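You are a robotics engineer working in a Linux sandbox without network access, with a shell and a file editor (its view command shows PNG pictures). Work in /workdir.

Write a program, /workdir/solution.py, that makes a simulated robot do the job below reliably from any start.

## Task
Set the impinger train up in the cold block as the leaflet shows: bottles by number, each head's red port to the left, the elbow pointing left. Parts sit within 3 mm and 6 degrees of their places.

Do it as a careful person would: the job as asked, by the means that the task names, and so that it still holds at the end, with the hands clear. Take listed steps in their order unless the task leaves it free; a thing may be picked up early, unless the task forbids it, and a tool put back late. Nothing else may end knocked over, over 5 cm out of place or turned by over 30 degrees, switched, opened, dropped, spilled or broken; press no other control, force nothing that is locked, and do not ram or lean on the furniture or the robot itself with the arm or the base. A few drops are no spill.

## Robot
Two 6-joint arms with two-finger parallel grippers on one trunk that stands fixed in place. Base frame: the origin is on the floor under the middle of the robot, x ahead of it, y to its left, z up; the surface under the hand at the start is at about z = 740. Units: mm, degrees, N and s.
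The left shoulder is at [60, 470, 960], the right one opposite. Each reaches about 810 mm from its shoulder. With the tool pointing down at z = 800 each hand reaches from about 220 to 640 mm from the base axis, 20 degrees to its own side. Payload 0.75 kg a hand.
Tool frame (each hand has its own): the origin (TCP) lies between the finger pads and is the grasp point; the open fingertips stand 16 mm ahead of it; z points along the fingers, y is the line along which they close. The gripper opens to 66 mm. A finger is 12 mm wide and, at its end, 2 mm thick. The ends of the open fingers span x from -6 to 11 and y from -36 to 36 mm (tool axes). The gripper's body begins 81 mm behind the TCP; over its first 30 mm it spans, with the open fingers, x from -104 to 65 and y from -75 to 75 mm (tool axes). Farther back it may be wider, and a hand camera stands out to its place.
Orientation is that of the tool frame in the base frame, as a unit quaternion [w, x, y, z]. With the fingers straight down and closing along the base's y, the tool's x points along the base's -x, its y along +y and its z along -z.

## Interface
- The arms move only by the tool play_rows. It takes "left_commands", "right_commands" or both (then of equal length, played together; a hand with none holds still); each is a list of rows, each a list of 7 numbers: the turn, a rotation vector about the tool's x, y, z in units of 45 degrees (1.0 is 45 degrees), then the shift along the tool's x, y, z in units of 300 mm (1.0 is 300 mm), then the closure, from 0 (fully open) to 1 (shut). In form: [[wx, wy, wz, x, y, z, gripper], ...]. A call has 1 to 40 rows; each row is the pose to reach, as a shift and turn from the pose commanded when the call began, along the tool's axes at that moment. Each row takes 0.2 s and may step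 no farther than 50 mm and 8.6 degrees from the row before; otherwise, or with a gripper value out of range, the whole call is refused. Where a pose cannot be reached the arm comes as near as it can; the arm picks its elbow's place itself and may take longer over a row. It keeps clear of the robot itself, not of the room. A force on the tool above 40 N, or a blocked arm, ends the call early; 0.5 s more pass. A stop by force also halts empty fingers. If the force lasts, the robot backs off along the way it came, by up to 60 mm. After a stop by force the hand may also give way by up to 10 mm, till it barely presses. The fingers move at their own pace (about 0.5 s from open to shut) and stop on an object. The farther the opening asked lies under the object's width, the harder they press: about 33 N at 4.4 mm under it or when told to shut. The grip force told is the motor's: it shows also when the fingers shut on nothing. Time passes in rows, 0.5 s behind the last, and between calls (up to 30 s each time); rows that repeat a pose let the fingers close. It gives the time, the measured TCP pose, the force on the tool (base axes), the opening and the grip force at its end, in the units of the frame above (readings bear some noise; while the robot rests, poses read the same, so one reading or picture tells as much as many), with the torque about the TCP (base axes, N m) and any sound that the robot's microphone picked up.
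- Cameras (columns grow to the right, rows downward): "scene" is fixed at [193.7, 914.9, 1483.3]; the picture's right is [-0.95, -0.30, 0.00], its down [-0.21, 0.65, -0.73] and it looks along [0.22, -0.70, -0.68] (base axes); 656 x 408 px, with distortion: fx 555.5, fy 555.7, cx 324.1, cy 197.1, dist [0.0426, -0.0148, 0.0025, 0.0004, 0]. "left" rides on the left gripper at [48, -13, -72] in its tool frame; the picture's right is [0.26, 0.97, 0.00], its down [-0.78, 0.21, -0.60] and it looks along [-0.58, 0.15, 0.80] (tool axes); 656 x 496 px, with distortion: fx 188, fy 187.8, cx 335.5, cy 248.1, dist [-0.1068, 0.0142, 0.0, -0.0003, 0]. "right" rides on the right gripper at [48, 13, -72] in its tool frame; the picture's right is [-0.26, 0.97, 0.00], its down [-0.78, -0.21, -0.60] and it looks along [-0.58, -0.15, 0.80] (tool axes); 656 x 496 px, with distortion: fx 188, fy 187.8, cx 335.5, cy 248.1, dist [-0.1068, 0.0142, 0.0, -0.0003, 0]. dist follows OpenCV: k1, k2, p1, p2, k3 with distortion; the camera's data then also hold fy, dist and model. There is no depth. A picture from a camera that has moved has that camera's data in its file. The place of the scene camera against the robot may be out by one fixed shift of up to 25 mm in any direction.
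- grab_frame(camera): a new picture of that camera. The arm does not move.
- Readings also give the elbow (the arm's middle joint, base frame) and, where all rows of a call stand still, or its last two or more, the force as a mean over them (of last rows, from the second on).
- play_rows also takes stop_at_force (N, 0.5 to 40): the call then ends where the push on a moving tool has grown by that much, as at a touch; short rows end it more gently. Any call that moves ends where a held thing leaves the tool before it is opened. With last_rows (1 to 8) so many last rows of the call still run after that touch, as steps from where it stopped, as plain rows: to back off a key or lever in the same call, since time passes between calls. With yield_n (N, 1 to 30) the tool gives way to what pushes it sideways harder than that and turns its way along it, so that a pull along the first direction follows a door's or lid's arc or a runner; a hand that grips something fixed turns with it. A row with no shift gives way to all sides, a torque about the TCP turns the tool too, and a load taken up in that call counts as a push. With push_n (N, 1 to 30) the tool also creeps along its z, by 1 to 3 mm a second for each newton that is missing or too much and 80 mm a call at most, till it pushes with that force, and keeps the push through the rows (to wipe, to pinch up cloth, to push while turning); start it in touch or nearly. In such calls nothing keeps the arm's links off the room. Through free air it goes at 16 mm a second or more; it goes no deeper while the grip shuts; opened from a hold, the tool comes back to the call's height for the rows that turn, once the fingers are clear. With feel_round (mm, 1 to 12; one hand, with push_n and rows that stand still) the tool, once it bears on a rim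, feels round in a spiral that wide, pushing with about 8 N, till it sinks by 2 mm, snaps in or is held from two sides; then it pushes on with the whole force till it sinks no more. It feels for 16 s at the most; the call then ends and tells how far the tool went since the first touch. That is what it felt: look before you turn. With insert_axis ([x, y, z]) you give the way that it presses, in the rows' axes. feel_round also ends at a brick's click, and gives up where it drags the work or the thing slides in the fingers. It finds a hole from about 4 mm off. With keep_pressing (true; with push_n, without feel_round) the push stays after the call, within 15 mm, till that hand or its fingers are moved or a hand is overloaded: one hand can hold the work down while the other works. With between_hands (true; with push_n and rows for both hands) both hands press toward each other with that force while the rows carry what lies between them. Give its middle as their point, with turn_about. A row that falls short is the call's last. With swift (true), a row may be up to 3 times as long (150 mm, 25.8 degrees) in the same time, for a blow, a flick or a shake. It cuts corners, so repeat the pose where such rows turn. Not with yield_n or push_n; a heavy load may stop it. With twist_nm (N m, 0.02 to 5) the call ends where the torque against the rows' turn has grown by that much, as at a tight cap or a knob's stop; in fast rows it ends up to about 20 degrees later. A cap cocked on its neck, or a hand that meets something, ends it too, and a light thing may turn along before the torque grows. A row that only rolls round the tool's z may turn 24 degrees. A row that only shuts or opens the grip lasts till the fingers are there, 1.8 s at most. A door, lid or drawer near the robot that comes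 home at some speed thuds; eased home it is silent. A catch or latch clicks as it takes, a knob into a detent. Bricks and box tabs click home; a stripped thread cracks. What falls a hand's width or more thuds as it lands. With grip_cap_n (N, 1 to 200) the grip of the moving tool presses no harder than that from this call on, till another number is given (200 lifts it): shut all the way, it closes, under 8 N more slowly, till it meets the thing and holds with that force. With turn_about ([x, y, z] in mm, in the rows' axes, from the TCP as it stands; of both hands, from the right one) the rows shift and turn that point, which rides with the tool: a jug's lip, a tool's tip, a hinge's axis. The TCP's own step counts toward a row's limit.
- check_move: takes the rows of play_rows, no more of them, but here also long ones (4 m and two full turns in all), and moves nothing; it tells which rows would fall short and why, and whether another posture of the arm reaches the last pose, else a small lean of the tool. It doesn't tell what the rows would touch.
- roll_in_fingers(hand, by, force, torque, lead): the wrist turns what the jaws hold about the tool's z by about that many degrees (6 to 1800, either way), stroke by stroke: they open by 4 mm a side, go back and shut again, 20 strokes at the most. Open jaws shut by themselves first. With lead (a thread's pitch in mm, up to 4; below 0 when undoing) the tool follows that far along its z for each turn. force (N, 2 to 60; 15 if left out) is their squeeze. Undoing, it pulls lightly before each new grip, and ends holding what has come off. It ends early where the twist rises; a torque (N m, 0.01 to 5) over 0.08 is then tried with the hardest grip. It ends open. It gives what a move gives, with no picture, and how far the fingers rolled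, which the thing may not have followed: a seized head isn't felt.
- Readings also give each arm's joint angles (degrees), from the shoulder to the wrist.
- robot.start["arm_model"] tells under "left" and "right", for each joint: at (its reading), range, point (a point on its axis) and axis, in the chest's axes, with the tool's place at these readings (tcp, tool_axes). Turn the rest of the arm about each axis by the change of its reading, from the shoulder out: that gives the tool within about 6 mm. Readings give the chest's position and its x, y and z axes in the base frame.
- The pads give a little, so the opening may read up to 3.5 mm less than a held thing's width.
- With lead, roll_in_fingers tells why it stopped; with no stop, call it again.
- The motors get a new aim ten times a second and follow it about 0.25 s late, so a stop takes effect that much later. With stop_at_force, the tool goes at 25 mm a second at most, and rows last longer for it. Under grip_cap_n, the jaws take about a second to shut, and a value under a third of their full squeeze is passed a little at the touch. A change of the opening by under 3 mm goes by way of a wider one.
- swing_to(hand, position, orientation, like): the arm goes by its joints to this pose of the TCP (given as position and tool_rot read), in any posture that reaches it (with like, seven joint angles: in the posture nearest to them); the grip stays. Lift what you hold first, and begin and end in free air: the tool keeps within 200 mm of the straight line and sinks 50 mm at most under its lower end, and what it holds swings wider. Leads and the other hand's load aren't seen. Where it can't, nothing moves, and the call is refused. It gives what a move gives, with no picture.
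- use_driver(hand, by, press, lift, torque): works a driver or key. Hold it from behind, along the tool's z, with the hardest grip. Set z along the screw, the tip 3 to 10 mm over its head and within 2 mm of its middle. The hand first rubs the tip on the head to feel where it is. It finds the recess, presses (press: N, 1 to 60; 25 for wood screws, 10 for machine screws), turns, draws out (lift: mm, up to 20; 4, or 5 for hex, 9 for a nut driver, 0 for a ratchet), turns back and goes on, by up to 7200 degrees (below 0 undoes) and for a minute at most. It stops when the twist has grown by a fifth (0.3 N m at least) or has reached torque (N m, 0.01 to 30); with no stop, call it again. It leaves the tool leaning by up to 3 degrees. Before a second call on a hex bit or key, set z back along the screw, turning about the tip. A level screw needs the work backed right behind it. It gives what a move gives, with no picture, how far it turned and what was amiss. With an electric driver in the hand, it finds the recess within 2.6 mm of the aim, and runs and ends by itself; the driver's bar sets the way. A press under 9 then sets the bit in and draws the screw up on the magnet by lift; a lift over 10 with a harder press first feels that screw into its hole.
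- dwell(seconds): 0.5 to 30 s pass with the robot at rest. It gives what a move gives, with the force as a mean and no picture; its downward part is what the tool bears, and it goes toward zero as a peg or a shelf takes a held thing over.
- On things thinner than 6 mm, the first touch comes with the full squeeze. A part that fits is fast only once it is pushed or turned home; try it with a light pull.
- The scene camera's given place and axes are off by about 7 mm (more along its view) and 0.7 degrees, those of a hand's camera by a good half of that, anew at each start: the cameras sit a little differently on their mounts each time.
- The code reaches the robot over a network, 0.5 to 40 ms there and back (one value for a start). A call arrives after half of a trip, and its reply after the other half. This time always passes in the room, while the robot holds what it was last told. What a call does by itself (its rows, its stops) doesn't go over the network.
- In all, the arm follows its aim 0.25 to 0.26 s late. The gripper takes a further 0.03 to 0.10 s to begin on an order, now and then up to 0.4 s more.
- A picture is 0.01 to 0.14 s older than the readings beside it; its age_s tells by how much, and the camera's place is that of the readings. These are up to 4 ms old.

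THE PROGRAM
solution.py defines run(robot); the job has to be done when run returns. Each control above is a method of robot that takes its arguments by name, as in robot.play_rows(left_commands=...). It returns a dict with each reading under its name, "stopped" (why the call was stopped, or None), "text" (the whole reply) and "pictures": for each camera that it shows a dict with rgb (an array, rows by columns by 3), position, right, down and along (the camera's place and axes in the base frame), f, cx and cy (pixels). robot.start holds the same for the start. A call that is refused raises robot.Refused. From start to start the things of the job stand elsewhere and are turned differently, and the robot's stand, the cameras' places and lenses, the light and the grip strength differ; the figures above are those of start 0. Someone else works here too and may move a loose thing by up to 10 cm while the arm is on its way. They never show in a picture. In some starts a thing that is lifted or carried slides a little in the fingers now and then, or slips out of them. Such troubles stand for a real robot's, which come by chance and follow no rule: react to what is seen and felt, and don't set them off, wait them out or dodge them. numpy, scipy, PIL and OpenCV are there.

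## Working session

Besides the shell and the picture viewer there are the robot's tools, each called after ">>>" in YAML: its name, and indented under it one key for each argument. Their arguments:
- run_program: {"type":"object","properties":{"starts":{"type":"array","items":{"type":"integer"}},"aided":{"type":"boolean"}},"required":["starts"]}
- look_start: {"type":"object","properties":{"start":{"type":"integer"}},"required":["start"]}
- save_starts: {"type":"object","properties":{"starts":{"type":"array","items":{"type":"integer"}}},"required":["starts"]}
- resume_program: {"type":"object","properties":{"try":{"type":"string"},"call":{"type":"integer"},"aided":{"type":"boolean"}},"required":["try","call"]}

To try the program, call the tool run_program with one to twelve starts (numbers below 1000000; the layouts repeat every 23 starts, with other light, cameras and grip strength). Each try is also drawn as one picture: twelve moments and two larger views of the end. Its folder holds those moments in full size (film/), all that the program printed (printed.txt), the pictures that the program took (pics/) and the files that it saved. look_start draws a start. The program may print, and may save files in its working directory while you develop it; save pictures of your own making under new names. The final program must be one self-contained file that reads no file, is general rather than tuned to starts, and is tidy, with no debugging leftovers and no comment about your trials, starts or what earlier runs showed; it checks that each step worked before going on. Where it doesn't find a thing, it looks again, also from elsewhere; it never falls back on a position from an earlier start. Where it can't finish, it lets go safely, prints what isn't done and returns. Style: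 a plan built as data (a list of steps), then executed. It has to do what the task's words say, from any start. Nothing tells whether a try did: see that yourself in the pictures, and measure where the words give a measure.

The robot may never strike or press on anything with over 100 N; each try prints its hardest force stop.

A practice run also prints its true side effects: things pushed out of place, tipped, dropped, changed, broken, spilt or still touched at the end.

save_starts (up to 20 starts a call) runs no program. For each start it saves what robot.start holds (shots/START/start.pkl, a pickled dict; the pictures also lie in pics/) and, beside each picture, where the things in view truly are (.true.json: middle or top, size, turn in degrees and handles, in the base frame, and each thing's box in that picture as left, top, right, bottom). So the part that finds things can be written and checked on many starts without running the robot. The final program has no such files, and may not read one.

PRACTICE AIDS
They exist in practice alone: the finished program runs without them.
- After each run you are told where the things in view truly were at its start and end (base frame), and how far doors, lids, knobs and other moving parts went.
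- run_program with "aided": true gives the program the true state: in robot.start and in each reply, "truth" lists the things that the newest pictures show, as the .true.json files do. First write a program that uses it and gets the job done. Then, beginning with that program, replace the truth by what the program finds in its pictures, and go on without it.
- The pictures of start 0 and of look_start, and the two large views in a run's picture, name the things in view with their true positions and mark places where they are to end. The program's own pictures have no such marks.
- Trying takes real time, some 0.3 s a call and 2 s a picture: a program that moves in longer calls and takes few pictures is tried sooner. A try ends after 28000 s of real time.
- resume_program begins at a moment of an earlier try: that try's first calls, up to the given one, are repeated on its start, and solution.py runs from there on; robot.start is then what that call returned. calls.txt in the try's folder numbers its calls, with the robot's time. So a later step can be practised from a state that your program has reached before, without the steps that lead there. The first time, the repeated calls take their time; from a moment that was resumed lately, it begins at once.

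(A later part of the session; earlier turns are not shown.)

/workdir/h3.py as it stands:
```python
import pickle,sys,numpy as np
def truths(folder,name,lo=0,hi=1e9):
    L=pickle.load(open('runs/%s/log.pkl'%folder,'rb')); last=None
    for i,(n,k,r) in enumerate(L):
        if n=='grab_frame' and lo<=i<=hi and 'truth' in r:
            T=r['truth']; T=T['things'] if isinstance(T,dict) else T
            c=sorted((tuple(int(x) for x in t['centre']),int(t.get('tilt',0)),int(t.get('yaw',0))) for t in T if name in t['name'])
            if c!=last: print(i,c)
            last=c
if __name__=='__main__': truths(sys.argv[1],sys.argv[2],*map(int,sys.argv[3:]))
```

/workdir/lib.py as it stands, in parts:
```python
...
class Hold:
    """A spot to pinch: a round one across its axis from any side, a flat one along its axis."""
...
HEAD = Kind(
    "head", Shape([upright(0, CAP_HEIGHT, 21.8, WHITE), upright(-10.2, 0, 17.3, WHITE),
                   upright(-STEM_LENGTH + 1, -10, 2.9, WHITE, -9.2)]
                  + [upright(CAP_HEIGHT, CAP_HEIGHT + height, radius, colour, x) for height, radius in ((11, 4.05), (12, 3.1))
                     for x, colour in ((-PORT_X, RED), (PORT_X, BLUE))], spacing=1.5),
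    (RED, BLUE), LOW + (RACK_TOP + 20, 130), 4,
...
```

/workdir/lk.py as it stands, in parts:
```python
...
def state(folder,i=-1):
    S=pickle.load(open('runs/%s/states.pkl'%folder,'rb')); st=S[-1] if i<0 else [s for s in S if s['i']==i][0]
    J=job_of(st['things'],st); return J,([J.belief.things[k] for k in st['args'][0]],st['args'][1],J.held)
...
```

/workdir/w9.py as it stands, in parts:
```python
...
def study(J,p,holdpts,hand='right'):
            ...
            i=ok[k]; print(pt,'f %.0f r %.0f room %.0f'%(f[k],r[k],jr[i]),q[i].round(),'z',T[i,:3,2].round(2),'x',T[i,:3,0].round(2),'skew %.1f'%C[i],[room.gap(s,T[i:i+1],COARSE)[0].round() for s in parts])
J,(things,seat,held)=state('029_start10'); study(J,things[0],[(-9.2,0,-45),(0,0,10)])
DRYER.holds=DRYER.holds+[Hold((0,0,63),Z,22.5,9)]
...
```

View /workdir/v/a.png

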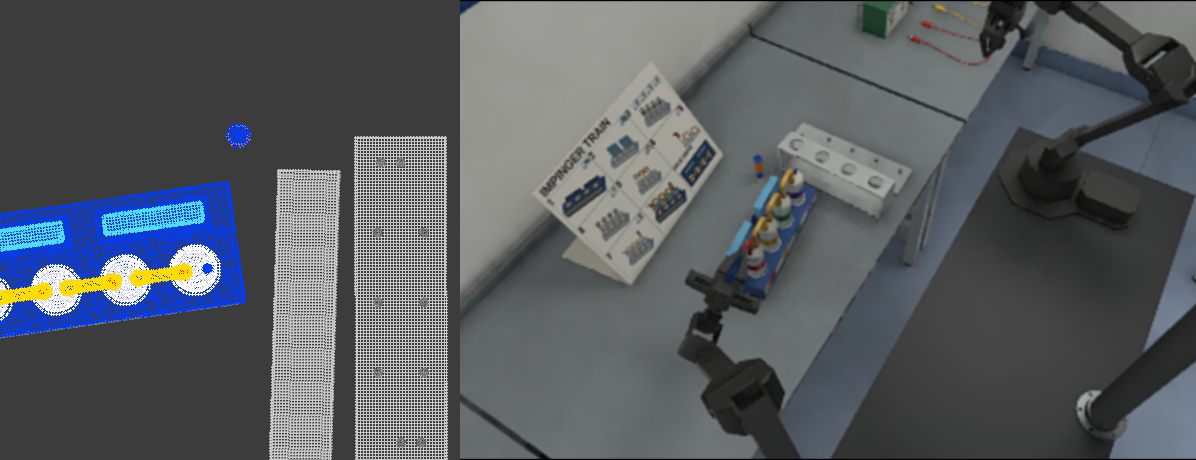

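```bash
cd /workdir && export OMP_NUM_THREADS=1 && python - <<'E'
import re
s=open('w9.py').read()
s=s[:s.index("J,(things")]+'''HEAD.holds=HEAD.holds+[Hold((-9.2,0,z),Z,6,9) for z in (-60,-72)]
J,(things,seat,held)=state('029_start10'); study(J,things[0],[(-9.2,0,-60),(-9.2,0,-72)]); study(J,things[0],[(-9.2,0,-60),(-9.2,0,-72)],'left')
'''
open('w9.py','w').write(s)
E
python w9.py | sed 's/np.float64//g'; awk '/bridge from head 2/{f=1} f' runs/029_start19/diary.txt | cut -c1-190 | grep -v "trim" | head -48; python h3.py 029_start19 head 440 600;  python h3.py 029_start19 bridge 440 600
```

```text
(-9.2, 0, -60) f 3 r -3 room 2 [ 50.  68.  49. -61.  44. 103.] z [ 0.77 -0.06 -0.63] x [-0.6   0.27 -0.75] skew 0.5 [(-3.0), (3.0), (-1.0), (-0.0)]
(-9.2, 0, -60) f 3 r -4 room 1 [ 50.  69.  46. -58.  47. 107.] z [ 0.76 -0.08 -0.65] x [-0.57  0.41 -0.71] skew 0.4 [(-2.0), (6.0), (-4.0), (-1.0)]
(-9.2, 0, -72) f 0 r -3 room 4 [ 50.  66.  52. -58.  42. 106.] z [ 0.74 -0.02 -0.67] x [-0.62  0.34 -0.7 ] skew 0.4 [(-2.0), (-3.0), (-3.0), (-2.0)]
(-9.2, 0, -72) f -1 r -5 room 3 [ 50.  67.  50. -57.  45.  96.] z [ 0.74 -0.05 -0.67] x [-0.65  0.2  -0.73] skew 0.8 [(-4.0), (-4.0), (4.0), (-5.0)]
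(-9.2, 0, -60) none
(-9.2, 0, -72) f 1 r -2 room 2 [43. 68. 48.  8. 11. 25.] z [ 0.55 -0.55 -0.62] x [-0.74  0.01 -0.67] skew 0.5 [(3.0), (-2.0), (5.0), (5.0)]
(-9.2, 0, -72) f 1 r -3 room 1 [ 41.  68.  51.  45.   9. -11.] z [ 0.51 -0.62 -0.59] x [-0.75 -0.   -0.66] skew 0.5 [(2.0), (-0.0), (-1.0), (2.0)]
 898.4 #485 ===== bridge from head 2 to head 3 cpu 94
 898.4 #485 route 0.7 right h0 o26 [ 414. -413.  747.] tilt 10 pitch 15 skew 0 [ 0.  0. 55.]
 907.3 #487   look brie:0.96/146(0.2,0.1)
 910.8 #490   look brie:0.97/137(0.2,0.1)
 919.8 #495   shut 11.5 10.6
 921.5 #497   look *brie:0.99/125(0.9,1.5)
 921.5 #497 route 0.1 right h0 o26
 930.1 #499   look *brie:0.80/88(0.3,0.4) colk:0.98/59(0.7,0.1) head:0.93/123(0.2,0.1) head:0.80/95(3.4,5.4)
 931.8 #501   look *brie:0.88/109(0.4,0.5) colk:1.00/52(0.0,0.0) head:0.90/112(0.1,0.0) head:?0.64/64(0.0,0.0)
 931.8 #501   push_home pitch 20 q [ 47.  41.  56.  -3.  63. -46.]
 939.5 #505     sink [ 0.5  0.1 -7.5 -0.3 -0.6 -0. ] F [1.3, 1.1, 1.5] 
 940.6 #506     line [-0.4  0.2 -0.  -0.2  0.1 -0.1] F [1.7, 1.4, 5.4] 
 942.6 #508     press 0 [-0.1 -1.  -0.2 -0.4 -0.  -0.2] F [1.3, 1.5, -0.2] 
 942.6 #509   look *brie:0.91/104(0.2,0.2) colk:0.98/46(0.1,0.0) head:0.75/108(0.2,0.5) head:0.76/25(7.8,13.1)
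 942.6 #509 TROUBLE in do the bridge has not gone home
 944.2 #510     line [  2.6   2.4 -13.    0.2  -0.4  -0.2] F [0.2, 1.2, -2.5] 
 945.4 #511     line [  1.9   1.2 -32.1   0.3  -0.4  -0.8] F [-2.3, -1.8, -2.2] 
 947.3 #512   shut 0 10.5
 947.3 #513   look *brie:0.81/97(0.2,0.3) colk:1.00/54(0.1,0.0) head:NO0.37/80(0.0,0.0)
 947.3 #513 ===== bridge from head 2 to head 3 cpu 98
 947.3 #513 route 2.1 right h0 o26
 949.7 #515   look *brie:0.85/97(0.1,0.2) colk:1.00/65(0.1,0.0) head:0.90/134(0.3,0.1) head:NO0.23/117(0.0,0.0)
 949.7 #515 TROUBLE in do the head is not to be seen where it was
 953.1 #517   shut 0 10.5
 953.1 #518   look *brie:0.83/100(0.1,0.1) colk:0.98/66(0.1,0.0) head:NO0.18/117(0.0,0.0)
 953.1 #518 ===== bridge from head 2 to head 3 cpu 100
 953.1 #518 route 2.1 right h0 o26
 955.5 #520   look *brie:0.82/97(0.1,0.1) colk:0.98/61(0.1,0.0) head:0.91/138(0.1,0.1) head:NO0.21/115(0.0,0.0)
 955.5 #520 TROUBLE in do the head is not to be seen where it was
 958.9 #522   shut 0 10.5
 958.9 #523   look *brie:0.87/105(0.1,0.1) colk:1.00/63(0.1,0.0) head:NO0.21/119(0.0,0.0)
 958.9 #523 ===== bridge from head 2 to head 3 cpu 102
 958.9 #523 route 2.1 right h0 o26
 961.3 #525   look *brie:0.84/96(0.0,0.1) colk:0.98/60(0.1,0.0) head:0.90/138(0.1,0.1) head:NO0.29/117(0.0,0.0) bot1:NO0.37/57(0.0,0.0)
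 961.3 #525 TROUBLE in do the head is not to be seen where it was
 964.8 #527   shut 0 10.5
 964.8 #528   look *brie:0.83/96(0.1,0.0) colk:1.00/61(0.2,0.0) head:NO0.27/116(0.0,0.0)
 964.8 #528 ===== bridge from head 2 to head 3 cpu 104
 964.8 #528 route 2.1 right h0 o26
 967.2 #530   look *brie:0.86/111(0.0,0.1) colk:1.00/58(0.1,0.0) head:0.92/139(0.1,0.1) head:NO0.18/119(0.0,0.0)
 967.2 #530 TROUBLE in do the head is not to be seen where it was
 970.6 #532   shut 0 10.5
 970.6 #533   look *brie:0.84/108(0.1,0.1) colk:1.00/62(0.1,0.0) head:NO0.19/116(0.0,0.0)
 970.6 #533 ===== bridge from head 2 to head 3 cpu 105
 970.6 #533 route 2.1 right h0 o26
 973.0 #535   look *brie:0.82/104(0.1,0.1) colk:0.98/65(0.1,0.0) head:0.92/136(0.1,0.1) head:NO0.25/113(0.0,0.0)
 973.0 #535 TROUBLE in do the head is not to be seen where it was
 976.4 #537   shut 0 10.5
442 [((423, 58, 955), 32, -36), ((483, -71, 822), 0, -88), ((483, 0, 822), 0, -90), ((483, 70, 822), 0, -91)]
445 [((483, -71, 822), 0, -88), ((483, 0, 822), 0, -90), ((483, 70, 822), 0, -91), ((484, -144, 925), 0, -87)]
447 [((483, -144, 908), 2, -87), ((483, -71, 822), 0, -88), ((483, 0, 822), 0, -90), ((483, 70, 822), 0, -91)]
449 [((483, -71, 822), 0, -88), ((483, 0, 822), 0, -90), ((483, 70, 822), 0, -91), ((484, -143, 854), 2, -87)]
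451 [((483, -71, 822), 0, -88), ((483, 0, 822), 0, -90), ((483, 70, 822), 0, -91), ((484, -141, 837), 2, -87)]
458 [((483, -71, 822), 0, -88), ((483, 0, 822), 0, -90), ((483, 70, 822), 0, -91), ((484, -140, 824), 2, -87)]
461 [((483, -140, 822), 0, -87), ((483, -71, 822), 0, -88), ((483, 0, 822), 0, -90), ((483, 70, 822), 0, -91)]
482 [((483, -140, 822), 0, -87), ((483, -71, 822), 0, -88), ((483, 0, 822), 0, -90), ((483, 70, 822), 0, -90)]
509 [((483, -140, 822), 0, -87), ((483, -71, 823), 0, -89), ((483, -1, 823), 0, -90), ((483, 70, 822), 0, -90)]
513 [((483, -140, 822), 0, -87), ((483, -71, 822), 0, -87), ((483, -1, 822), 0, -91), ((483, 70, 822), 0, -90)]
442 [((383, -490, 765), 0, -143), ((413, -419, 770), 10, 67), ((708, -416, 765), 0, -127)]
471 [((388, -492, 822), 1, -144), ((413, -419, 770), 10, 67), ((708, -416, 765), 0, -127)]
473 [((413, -419, 770), 10, 67), ((480, 37, 914), 0, 91), ((708, -416, 765), 0, -127)]
476 [((413, -419, 770), 10, 67), ((482, 35, 906), 1, 90), ((708, -416, 765), 0, -127)]
482 [((413, -419, 770), 10, 67), ((483, 35, 889), 1, 90), ((708, -416, 765), 0, -127)]
485 [((413, -419, 770), 10, 67), ((483, 35, 889), 0, 90), ((708, -416, 765), 0, -127)]
497 [((417, -418, 830), 11, 67), ((483, 35, 889), 0, 90), ((708, -416, 765), 0, -127)]
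499 [((482, -36, 925), 1, -90), ((483, 35, 889), 0, 90), ((708, -416, 765), 0, -127)]
501 [((483, -36, 905), 0, -90), ((483, 35, 889), 0, 90), ((708, -416, 765), 0, -127)]
509 [((483, -35, 889), 0, -90), ((483, 35, 889), 0, 91), ((708, -416, 765), 0, -127)]
513 [((482, -36, 922), 0, -90), ((483, 35, 889), 0, 90), ((708, -416, 765), 0, -127)]
515 [((483, 35, 889), 0, 90), ((485, -32, 930), 0, -93), ((708, -416, 765), 0, -127)]
518 [((483, 35, 889), 0, 90), ((486, -30, 927), 0, -93), ((708, -416, 765), 0, -127)]
520 [((483, 35, 889), 0, 90), ((486, -29, 927), 0, -93), ((708, -416, 765), 0, -127)]
523 [((483, 35, 889), 0, 90), ((485, -30, 927), 0, -93), ((708, -416, 765), 0, -127)]
525 [((483, 35, 889), 0, 90), ((486, -29, 926), 0, -93), ((708, -416, 765), 0, -127)]
528 [((483, 35, 889), 0, 90), ((485, -30, 926), 0, -93), ((708, -416, 765), 0, -127)]
530 [((483, 35, 889), 0, 90), ((485, -28, 926), 0, -93), ((708, -416, 765), 0, -127)]
533 [((483, 35, 889), 0, 90), ((485, -29, 926), 0, -93), ((708, -416, 765), 0, -127)]
535 [((483, 35, 889), 0, 90), ((484, -31, 926), 0, -93), ((708, -416, 765), 0, -127)]
538 [((483, 35, 889), 0, 90), ((485, -30, 927), 0, -93), ((708, -416, 765), 0, -127)]
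544 [((453, -564, 765), 0, 20), ((483, 35, 889), 0, 90), ((708, -416, 765), 0, -127)]
```

```bash
cd /workdir && wc -l src/*.py && ls runs | tail -15
```

```text
    92 src/dev_job.py
    40 src/dev_noise.py
    30 src/dev_rec.py
    13 src/dev_survey.py
    58 src/dev_x1.py
    15 src/dev_x2.py
   169 src/s1_geom.py
   183 src/s2_shapes.py
   260 src/s3_vision.py
   146 src/s4_models.py
   156 src/s5_belief.py
   217 src/s6_arms.py
   209 src/s7_search.py
   201 src/s8_eyes.py
   187 src/s90_room.py
   485 src/s91_planner.py
    49 src/s92_plan.py
   612 src/s93_job.py
  3122 total
026_start5
027_start5
028_start5
029_start1
029_start10
029_start11
029_start13
029_start16
029_start17
029_start18
029_start19
029_start20
029_start21
029_start7
029_start9
```

```bash
cd /workdir && cat src/s93_job.py
```

```text
# ---------------------------------------------------------------- finding and checking things

class Scout:
    """Takes the arms about, and keeps track of where things are."""

    def __init__(self, robot, plan):
        self.plan, self.belief = plan, Belief()
        self.arms = Arms(robot, self.belief)
        self.eyes, self.planner = Eyes(self.arms, self.belief), Planner(self.arms, self.belief)
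        self.block, self.held, self.lost_at = None, None, []
        self.confirmed = set()     # things that were checked from close by during this step

    def go(self, hand, goal, alone=True):
        """Takes an arm to a posture; unless they are to meet, the other arm makes way first."""
        if joint_room(goal) < -1:
            raise Trouble(f"the {hand} arm can't reach there")
        if alone:
            self.park(OTHER[hand])
        with self.planner.trying(hand, self.belief.tool(hand, goal)):
            self.arms.travel(hand, self.planner.path(hand, goal))

    def park(self, hand):
        parked = own_side(hand, *PARKED)
        if norm(self.belief.tool(hand)[:3, 3] - parked[:3, 3]) > 60:
            self.go(hand, self.belief.posture(hand, parked), alone=False)

    def free_hands(self):
        return [hand for hand in HANDS if not self.held or hand != self.held.hand]

    def seated(self):
        return [step.thing for step in self.plan if step.thing]

    def loose(self, kinds=PARTS):
        """The parts that still lie or stand about."""
        return [t for t in self.belief.things if t.kind in kinds and not t.holder and t not in self.seated()]

    def middle(self, thing):
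        return moved(self.belief.place(thing), thing.kind.shape.middle)

    def survey(self):
        """Finds the block and whatever else shows from above."""
        for sideways in (0, 50, -50):
            views, higher = [], 70 * bool(self.seated())
            for hand in self.free_hands():
                for x, y, z, *turns in SURVEY:
                    with contextlib.suppress(Trouble):
                        self.go(hand, self.belief.posture(hand, own_side(hand, x, y + sideways, z + higher, *turns)))
                        views.append(self.eyes.shoot(hand))
                self.park(hand)
            if not self.block or self.block.doubts >= DOUBTS:
                self.find_block(views)
            if self.block in self.belief.things:
                self.eyes.review(views, self.loose() + self.eyes.of_kind(RACK) + self.eyes.of_kind(BOARD))
                self.eyes.find_all(views)
                if self.eyes.of_kind(RACK):
                    return
        if self.block not in self.belief.things:
            raise Trouble("the cold block is nowhere to be seen")

    def find_block(self, views):
        """Finds the block; if it has been moved, what sits in it has gone along."""
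        old = self.block
        if old in self.belief.things:
            self.belief.remove(old)
        self.block = self.eyes.find_block(views) or old
        for thing in self.seated() if self.block is not old else ():
            thing.pose, thing.doubts = self.block.pose @ inverse(old.pose) @ thing.pose, 0
            self.belief.loosen(thing, variances(3, 2))

    def visits(self, point, count, holder=None):
        """Takes the free hands' cameras to places from which they see a point closely, and yields the hand at each.

        If a hand holds what is to be seen, it stays where it is.
        """
        for hand, goal in self.planner.viewpoints(point, count, self.free_hands(), holder):
            try:
                self.go(hand, goal, not holder)
            except Trouble as trouble:
                print(f"left out a view: {trouble}")
            else:
                yield hand

    def search(self, kinds, most=40):
        """Looks closely for things of these kinds: where they were lost, by the rack, then all over the table."""
        spots = self.lost_at + [seed for merit, kind, seed in sorted(self.eyes.suspects, key=lambda s: -s[0])
                                if merit > 0.5 and kind in kinds][:3]
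        spots += [moved(rack.pose, np.array([x, y, 20.0])) for rack in self.eyes.of_kind(RACK)
                  for x in (120, -100, 10) for y in (70 * np.sign(rack.pose[1, 1]),)]
        grid = [np.array([x, y, TABLE + 20]) for x in (340, 500, 660) for y in range(-640, 700, 160)]
        spots += sorted(grid, key=lambda p: norm(p - spots[0]) if spots else 0)
        for count, spot in enumerate(spots[:most]):
            self.eyes.area = WHOLE_TABLE if self.lost_at or count > 5 else WORKSPACE
            if count == len(self.lost_at) > 0 and any(map(self.eyes.lacking, kinds)):
                self.survey()
            if not any(map(self.eyes.lacking, kinds)):
                break
            views = [self.eyes.shoot(hand) for hand in self.visits(spot, 3)]
            if views:
                self.eyes.review(views, self.loose())
                self.eyes.find_all(views, PARTS)
        self.lost_at = []

    def lose(self, thing):
        self.lost_at.insert(0, np.r_[self.middle(thing)[:2], TABLE + 25])
        self.eyes.vacated.append((thing.kind, self.middle(thing)))
        self.belief.remove(thing)
        for step in self.plan:
            if step.thing is thing:
                step.thing, step.done = None, False

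    def confirm(self, thing, enough=1):
        """Looks at a thing from close by till enough views show it. False if they show it to be gone."""
        verdicts = []
        for hand in self.visits(self.middle(thing), enough + 2, thing.holder):
            verdicts.append(self.eyes.look(hand, [thing])[thing])
            if verdicts.count(True) >= enough:
                break
        self.confirmed.add(thing)
        there = verdicts.count(False) < max(1, 2 * verdicts.count(True))
        thing.doubts = 0 if there else thing.doubts
        return there

    def riders(self, step):
        """The steps whose parts sit on that of a step."""
        return [above for above in self.plan if above.thing and any(below is step for below, _ in above.anchors)]

    def covered(self):
        """The parts on which others sit."""
        return [step.thing for step in self.plan if self.riders(step)]

    def settle_doubts(self):
        """Checks the things that pictures failed to show, and seeks anew those that are gone."""
        for thing in [self.block, *self.loose(), *self.seated()]:
            if thing.doubts >= DOUBTS and thing not in (*self.covered(), *self.confirmed) and not self.confirm(thing):
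                print(f"the {thing.kind.name} is gone from where it was")
                if thing is self.block:
                    return self.survey()
                self.lose(thing)
        if self.lost_at:
            self.search(PARTS, 4)


# ---------------------------------------------------------------- handling things

class Handler(Scout):
    """Picks things up, passes them on and puts them down."""

    def __init__(self, robot, plan):
        super().__init__(robot, plan)
        self.way_back = {hand: [] for hand in HANDS}       # tool poses by which a hand gets into free air

    def withdraw(self, hand):
        while self.way_back[hand]:
            self.arms.line(hand, self.way_back[hand][0], step=12)
            del self.way_back[hand][0]

    def back_off(self, hand):
        self.way_back[hand] = [self.belief.tool(hand) @ shift(z=-STAND_OFF)]
        self.withdraw(hand)

    def gripping(self, leg):
        return -6 < self.arms.width[leg.hand] - leg.grasp.hold.width < 3

    def doubt(self, thing, problem):
        """Breaks off for a closer look at a thing, unless it has just had one."""
        if thing not in self.confirmed:
            thing.doubts = DOUBTS
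            raise Trouble(f"the {thing.kind.name} {problem}")

    def approach(self, leg, alone=True, short=0):
        """Comes at a thing along the fingers, looking twice on the way."""
        hand, thing = leg.hand, leg.thing
        planned, seen = self.belief.place(thing), False

        def tool(back):
            return self.belief.place(thing) @ leg.reach @ shift(z=-back)

        self.go(hand, self.belief.posture(hand, tool(STAND_OFF)), alone)
        self.arms.open_to(hand, leg.grasp.opening)
        self.way_back[hand] = [tool(STAND_OFF)]
        for back in (25, short):
            verdict = self.eyes.look(hand, [thing])[thing]
            seen = seen or verdict
            if verdict is False or not (seen or back > short or thing.holder):
                self.doubt(thing, "is not to be seen where it was")
            distance, angle = difference(thing.kind, self.belief.place(thing), planned, thing.kind.shape.middle)
            if distance > 10 or angle > 12:
                raise Trouble(f"the {thing.kind.name} has moved")
            with self.planner.trying(hand, tool(0)):
                self.arms.line(hand, tool(back))
                self.arms.trim(hand, tool(back), np.zeros(3), (1.3, 2), 2.0, 4)

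    def take(self, leg, alone=True):
        """Grips a thing."""
        hand, thing = leg.hand, leg.thing
        self.approach(leg, alone)
        with self.planner.trying(hand, self.belief.tool(hand)):
            self.arms.shut(hand, leg.grasp.hold.width)
            if not self.gripping(leg):
                self.arms.open_to(hand, leg.grasp.opening)
                self.unsettle(thing, 4, 8)
                self.doubt(thing, "has escaped the fingers")

    def unsettle(self, thing, mm, degrees):
        """Notes that a thing may have moved by about that much."""
        self.belief.loosen(thing, about(thing.pose, thing.kind.shape.middle, mm, degrees))
        self.confirmed.discard(thing)

    def sweep(self, leg):
        """Rolls a pack that lies flat onto its long edge, or drags it to where that can be done."""
        hand, thing = leg.hand, leg.thing
        self.approach(leg, short=3)
        tools = thing.pose @ leg.reach @ leg.sweep[[*range(len(leg.sweep)), -1, -1]]
        with self.planner.trying(hand, tools[0]):
            self.arms.bear_along(hand, tools[:1], [13])
            self.arms.open_to(hand, leg.grasp.hold.width - 4)
            thing.pose, thing.doubts = tools[-1] @ inverse(leg.reach), DOUBTS
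            thing.pose = thing.pose if lies_flat(thing) else stood(thing.pose)
            self.unsettle(thing, 6, 6)
            try:
                self.arms.bear_along(hand, tools[1:], [6] * len(tools) if lies_flat(thing) else np.minimum(np.linspace(27, 2, len(tools) - 1), 13))
            finally:
                self.arms.play(hand, [self.belief.reading[hand] - SAG])
                self.arms.open_to(hand, OPENING)
                self.way_back[hand] = list(shift(z=12) @ self.belief.tool(hand) @ shifts(np.outer((0, -STAND_OFF), Z)))
            self.withdraw(hand)
            if not self.confirm(thing, 2):
                self.lose(thing)
                raise Trouble(f"the {thing.kind.name} has not gone along with the fingers")

    def hold(self, leg):
        """Notes that a thing now goes with a hand, whose fingers have squared and centred it."""
        thing, point = leg.thing, np.array(leg.grasp.hold.point, float)
        self.belief.hand_to(thing, leg.hand)
        skew = squaring([leg.grasp.hold], thing.pose[None, 1, :3])[0]
        thing.pose = thing.pose @ shift(*point) @ pose_of(np.r_[0, 0, 0, -skew]) @ shift(*-point)
        thing.pose = shift(y=-moved(thing.pose, point)[1]) @ thing.pose
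        self.belief.loosen(thing, about(thing.pose, point, 1 + norm(skew) / 10, 3 + norm(skew) / 3))
        self.held, self.way_back[leg.hand], thing.doubts = leg, [], 0
        self.confirmed.discard(thing)

    def check_hold(self, watched=()):
        """Looks at the held thing, and at what else is watched, and notes how it sits in the fingers."""
        leg = self.held
        verdicts = self.eyes.look(leg.hand, watched)
        if not self.gripping(leg):
            raise Trouble(f"the {leg.thing.kind.name} has slipped")
        if verdicts[leg.thing] is False:
            self.doubt(leg.thing, "doesn't sit in the fingers as it did")
        leg.grasp = Grasp(inverse(leg.thing.pose), leg.grasp.hold)
        return verdicts

    def pick_up(self, leg):
        if lies_flat(leg.thing):
            return self.sweep(leg)
        self.take(leg)
        self.hold(leg)
        for step in self.plan:
            if step.thing is leg.thing:
                step.thing, step.done = None, False
        self.way_back[leg.hand] = list(shifts(leg.way_out) @ self.belief.tool(leg.hand))
        self.withdraw(leg.hand)
        self.check_hold()

    def hand_over(self, leg):
        giver, before = self.held, self.held.grasp.pose
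        self.go(giver.hand, self.belief.posture(giver.hand, leg.offer))
        self.check_hold()
        if not alike(giver.grasp.pose, before):
            raise Trouble(f"the {leg.thing.kind.name} has slid in the fingers")
        self.take(leg, alone=False)
        self.hold(leg)
        self.arms.open_to(giver.hand, giver.grasp.opening)
        self.back_off(giver.hand)
        self.check_hold()

    def let_go(self, opening, mm=1.5, degrees=2.5):
        """Opens the fingers and backs off; the thing may settle by about mm and degrees."""
        hand, thing = self.held.hand, self.held.thing
        self.arms.open_to(hand, opening)
        self.held = None
        self.belief.hand_to(thing, None)
        self.unsettle(thing, mm, degrees)
        self.back_off(hand)

    def put_down(self):
        """Lays the held thing, if there is one, on a free spot of the table."""
        if not self.held:
            return
        hand, thing = self.held.hand, self.held.thing
        tool, opening = self.planner.resting_place(self.held)
        self.go(hand, self.belief.posture(hand, shift(z=60) @ tool))
        self.way_back[hand] = [shift(z=60) @ tool]
        self.arms.line(hand, tool)
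        self.arms.trim(hand, tool, thing.pose[:3, 3], (5, 2), 2, 3)
        self.let_go(opening, 4, 10)
        if not self.eyes.look(hand, [thing])[thing]:
            thing.doubts = DOUBTS

    def set_in(self, step):
        """Takes the held part down its way in, presses it home if it sticks, and lets go."""
        hand, thing, kind = self.held.hand, self.held.thing, step.kind
        below = [(anchor.thing if anchor else self.block) for anchor, _ in step.anchors]
        _, (drop, lean), turn, opening = self.planner.placing(
            hand, self.held.grasp, kind, seat_of(step, self.block), self.planner.room())

        def part(x, z):
            return seat_of(step, self.block) @ shift(x, 0, z) @ spin(0, lean) @ spin(2, turn)

        def tool(x, z):
            return part(x, z) @ inverse(thing.pose)

        self.go(hand, self.belief.posture(hand, tool(*kind.way_in[0])))
        for station in kind.way_in:
            before = thing.pose
            if station is not kind.way_in[0]:
                self.arms.line(hand, tool(*station))
                self.arms.trim(hand, tool(*station), thing.pose[:3, 3], (1.5, 3.5), 1.5, 3)
            self.way_back[hand].insert(0, tool(*station))
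            verdicts = self.check_hold(below)
            for base in below:
                if verdicts[base] is False:
                    self.doubt(base, "is not to be seen where it was")
            if not alike(inverse(thing.pose), inverse(before)):
                raise Trouble(f"the {kind.name} has slid in the fingers")
        step.tries += 1
        with self.planner.trying(hand, tool(0, drop)):
            try:
                self.sink_in(hand, thing, tool(0, drop), kind.way_in[-1][1] - HOVER - drop, below == [self.block] or step.tries > 2)
            finally:
                self.jostled(below)
            for force in (0,) if drop else (0, 5, 12):
                self.arms.press(hand, force, thing.pose[:3, 3])
                self.check_hold(below)
                if self.belief.place(thing)[2, 3] - part(0, drop)[2, 3] < 3.2:
                    break
                self.jostled(below)
            distance, angle = difference(kind, self.belief.place(thing), part(0, drop))
            if distance > 5.5 or angle > 15:
                raise Trouble(f"the {kind.name} has not gone home")
        step.thing = thing
        self.let_go(opening, 1.5, 2.5 + angle / 2)
        if drop:
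            thing.pose = seat_of(step, self.block) @ spin(2, turn)
        return self.eyes.look(hand, [thing])[thing]

    def jostled(self, things):
        """Notes that seated parts may have been shifted and turned a little."""
        for thing in things:
            if thing is not self.block:
                self.belief.loosen(thing, variances((0.3, 0.3, 0.05), (0.2, 0.2, 2)))

    def sink_in(self, hand, thing, home, rim, may_feel):
        """Lines a part up over its place and lets it sink past the rim, which lies that far above home."""
        focus = thing.pose[:3, 3]

        def height():
            return -self.arms.miss(hand, home, focus)[2]

        drift = self.arms.sinking(hand, focus)[0]
        if self.arms.trim(hand, shift(*(rim * Z - HOVER * drift)) @ home, focus, (0.6, 3.5), 1.2, 10, 0.9) > 2:
            self.arms.command[hand] = None
            raise Trouble(f"the {thing.kind.name} can't be lined up")
        self.arms.sink(hand, focus, height() - rim + 7)
        if height() > rim - 3 and may_feel:
            self.arms.feel(hand, 10, 4)
        if height() > rim - 3 or norm(self.arms.miss(hand, home, focus)[:2]) > 7:
            raise Trouble(f"the {thing.kind.name} didn't go in")
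        self.arms.line(hand, shift(z=-2) @ home, step=5)

    def straighten(self, thing, turn):
        """Turns a part about the vertical where it sits."""
        room = self.planner.room([thing])
        picks = [(cost + 3 * leg.grasp.hold.flaw + 4 * (thing.pose @ leg.reach)[2, 2], leg)
                 for hand in HANDS for leg, cost, _ in self.planner.picks(thing, hand, room)]
        if not picks:
            raise Trouble(f"found no way to turn the {thing.kind.name}")
        leg = min(picks, key=lambda pick: pick[0])[1]
        try:
            self.take(leg)
            self.arms.roll(leg.hand, turn)
            thing.pose = thing.pose @ spin(2, turn)
        finally:
            self.jostled(self.seated())
            self.arms.open_to(leg.hand, leg.grasp.opening)
        self.withdraw(leg.hand)

    def get_clear(self, hand):
        """Brings a hand into free air; if it is stuck, it lets go and tries other ways."""
        for _ in range(2):
            with contextlib.suppress(Trouble):
                return self.withdraw(hand)
        tool = self.belief.tool(hand)
        self.planner.failures.append((hand, tool))
        with contextlib.suppress(Trouble):
            if self.held and self.held.hand == hand:
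                self.held.thing.doubts = DOUBTS
                return self.let_go(self.held.grasp.opening, 4, 10)
            return self.back_off(hand)
        self.way_back[hand] = []
        self.arms.line(hand, shift(z=STAND_OFF) @ tool)

    def recover(self):
        """Gets the hands clear and finds out what has become of the held thing."""
        for hand in HANDS:
            self.get_clear(hand)
        if not self.held:
            return
        leg, thing = self.held, self.held.thing
        self.arms.shut(leg.hand, 0)
        if self.arms.width[leg.hand] < 2.5:
            self.held = None
            self.lose(thing)
        elif thing.doubts or not self.gripping(leg) or not self.eyes.look(leg.hand)[thing]:
            self.go(leg.hand, self.belief.posture(leg.hand, own_side(leg.hand, *SHOWING)))
            self.belief.loosen(thing, about(thing.pose, np.array(leg.grasp.hold.point), 4, 12))
            if self.confirm(thing, 2):
                point = moved(inverse(thing.pose), np.array([PAD_X, 0, 6.0]))
                changed = Hold(point, Z, self.arms.width[leg.hand] + 1, flaw=9)
                leg.grasp = Grasp(inverse(thing.pose), leg.grasp.hold if self.gripping(leg) else changed)
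            else:
                self.put_down()


# ---------------------------------------------------------------- carrying out the plan

class Job(Handler):
    """Carries out the steps of a plan, and looks after each one."""
    ATTEMPTS, ROUNDS = 9, 4
    HARD, WORTH_IT = 5.0, 2.5      # the cost from which a pick is hard, and the gain for which a thing is put aside

    def make_room(self, things, seat):
        """The legs of a way for one of the things; what makes it hard is put aside first."""
        for _ in range(3):
            cost, legs = self.planner.route(things, seat)
            if cost < self.HARD + (0 if seat is None else 3 * HANDOVER_COST):
                break
            places, gains = [self.middle(t) for t in things] + ([] if seat is None else [seat[:3, 3]]), []
            for other in self.loose() + (self.seated() if np.isinf(cost) else []):
                if other not in (*things, *self.covered()) and norm(self.middle(other) - np.array(places), axis=1).min() < 170:
                    with self.planner.supposing([other]):
                        gain = min(cost, 60) - self.planner.route(things, seat)[0] - 5 * (other.pose[2, 3] > TABLE + 40)
                    price, way = self.planner.route([other], None) if gain > self.WORTH_IT else (np.inf, [])
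                    gains.append((gain - price - 10 * (other in self.seated()), way))
            gain, way = max(gains, key=lambda g: g[0], default=(0, []))
            if gain < self.WORTH_IT:
                break
            self.pick_up(way[0])
            self.put_down()
        else:
            legs = self.planner.route(things, seat)[1]
        return legs

    def hemmed_in(self, thing):
        """Whether the parts that are set in before a thing will make it much harder to get at."""
        if norm(self.middle(thing) - self.middle(self.block)) > 300:
            return False
        before = self.plan[:max(i for i, step in enumerate(self.plan) if step.kind is thing.kind)]
        others = [other for other in self.loose() if other is not thing]
        with self.planner.supposing(others):
            with self.planner.supposing((), [(step.kind.shape, nominal_seat(step, self.block)) for step in before]):
                later = self.planner.route([thing], None)[0]
            return later > self.HARD and later > self.planner.route([thing], None)[0] + self.WORTH_IT

    def clear_the_way(self):
        """Puts aside the parts that the train would hem in."""
        for thing in self.loose():
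            if thing in self.belief.things and self.hemmed_in(thing):
                for leg in self.make_room([thing], None):
                    self.pick_up(leg)
                    self.put_down()

    def heed_sockets(self):
        """Notes how the heads whose ports are hidden are turned, from the two sockets that sit on each."""
        for step in self.plan:
            if step.thing and len(self.riders(step)) == 2:
                ends = [moved(inverse(step.thing.pose) @ above.thing.pose, np.outer(above.kind.sockets, X)) for above in self.riders(step)]
                red, blue = sorted((min(points, key=norm) for points in ends), key=lambda point: point[0])
                step.thing.pose = step.thing.pose @ spin(2, np.degrees(np.arctan2(*(blue - red)[1::-1])))

    def faults(self, step):
        """Whether a step's part is out of its place, and by how much it is to be turned there."""
        self.heed_sockets()
        seat, turns = seat_of(step, self.block), len(step.kind.turns)
        twist = (twist_in(step.thing.pose, seat) + 180 / turns) % (360 / turns) - 180 / turns
        astray = (norm((step.thing.pose - seat)[:3, 3]) > 2.7 or angle_between(step.thing.pose[:3, 2], Z) > 6
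                  or (turns == 2 and abs(twist) > 5))
        twisted = turns == 1 and abs(twist) > 4.2 and len(self.riders(step)) != 1
        return astray and not self.riders(step), -twist * twisted

    def accept(self, step, seen):
        """Checks a part that is in its place, from close by if it seems amiss, and notes the step as done."""
        thing, step.done = step.thing, False
        if not seen or any(self.faults(step)):
            self.belief.loosen(thing, variances(1, 2))
            if not self.confirm(thing, 3) and thing not in self.covered():
                self.lose(thing)
                raise Trouble(f"the {step.kind.name} is not in its place")
            if any(self.faults(step)):
                raise Trouble(f"the {step.kind.name} doesn't sit right")
        step.done, self.confirmed, self.planner.failures = True, set(), []

    def do(self, step):
        """Brings a part to its place, planning anew each time that it has changed hands."""
        if self.held and self.held.thing.kind is not step.kind:
            self.put_down()
        self.settle_doubts()
        if step.thing and not self.faults(step)[0]:
            if self.faults(step)[1]:
                self.straighten(step.thing, self.faults(step)[1])
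            return self.accept(step, False)
        if not self.held:
            if not step.thing and not self.loose([step.kind]):
                self.search([step.kind])
            things = [step.thing] if step.thing else self.loose([step.kind])
            if not things:
                raise Trouble(f"no {step.kind.name} is to be seen")
            for thing in () if step.thing else things:
                if difference(step.kind, thing.pose, seat_of(step, self.block))[0] < 8:
                    step.thing = thing
                    return self.accept(step, False)
            legs = self.make_room(things, seat_of(step, self.block))
            if not legs:
                for thing in things:
                    if not self.confirm(thing, 2):
                        self.lose(thing)
                raise Trouble(f"found no way to bring the {step.kind.name} to its place")
            self.pick_up(legs[0])
            if not self.held:
                return None
        for _ in range(5):
            legs = self.planner.route([self.held.thing], seat_of(step, self.block), self.held)[1]
            if len(legs) == 1:
                return self.accept(step, self.set_in(step))
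            if not legs:
                break
            self.hand_over(legs[1])
        self.put_down()
        raise Trouble(f"found no good grasp on the {step.kind.name}")

    def persist(self, title, action):
        """Does something, and tries it anew after each trouble."""
        for count in range(self.ATTEMPTS):
            try:
                if count:
                    self.recover()
                return action()
            except Trouble as trouble:
                print(f"{title}: {trouble}")
        raise Trouble(f"gave up on this: {title}")

    def prepare(self):
        self.put_down()
        if not self.block:
            for hand in sorted(HANDS, key=lambda h: -SIDE[h] * self.belief.tool(h)[1, 3]):
                self.arms.swing(hand, posture(hand, own_side(hand, *PARKED)))
            self.survey()
            self.search(PARTS, 6)
        self.settle_doubts()
        self.clear_the_way()

    def inspect(self):
        """Looks the whole train over from close by; a part that is amiss counts as not done."""
        self.jostled(self.seated())
        seen = set()
        for x in (-80, 80):
            for hand in self.visits(moved(self.block.pose, np.array([x, WELLS[0][1], 125])), 2):
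                seen |= {thing for thing, verdict in self.eyes.look(hand).items() if verdict}
        self.settle_doubts()
        for step in reversed(self.plan):
            try:
                if step.thing:
                    self.accept(step, step.thing in seen or step.thing in self.covered())
            except Trouble as trouble:
                print(f"{step.title}: {trouble}")

    def undone(self):
        return [step for step in self.plan if not step.done]

    def run(self):
        self.persist("get ready", self.prepare)
        for _ in range(self.ROUNDS):
            for _ in range(2 * len(self.plan)):
                for step in self.undone()[:1]:
                    self.persist(step.title, functools.partial(self.do, step))
            self.persist("look the train over", self.inspect)
            if not self.undone():
                break

    def leave(self):
        """Lays down whatever is still held, and takes both hands out of the way."""
        for _ in range(3):
            with contextlib.suppress(Trouble):
                self.recover()
                self.put_down()
                break
        for hand in HANDS:
            with contextlib.suppress(Trouble):
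                self.park(hand)


def run(robot):
    job = Job(robot, build_plan())
    try:
        job.run()
    except Trouble as trouble:
        print(trouble)
    finally:
        job.leave()
        print("\n".join(f"not done: {step.title}" for step in job.undone()) or "the train is set up")
```

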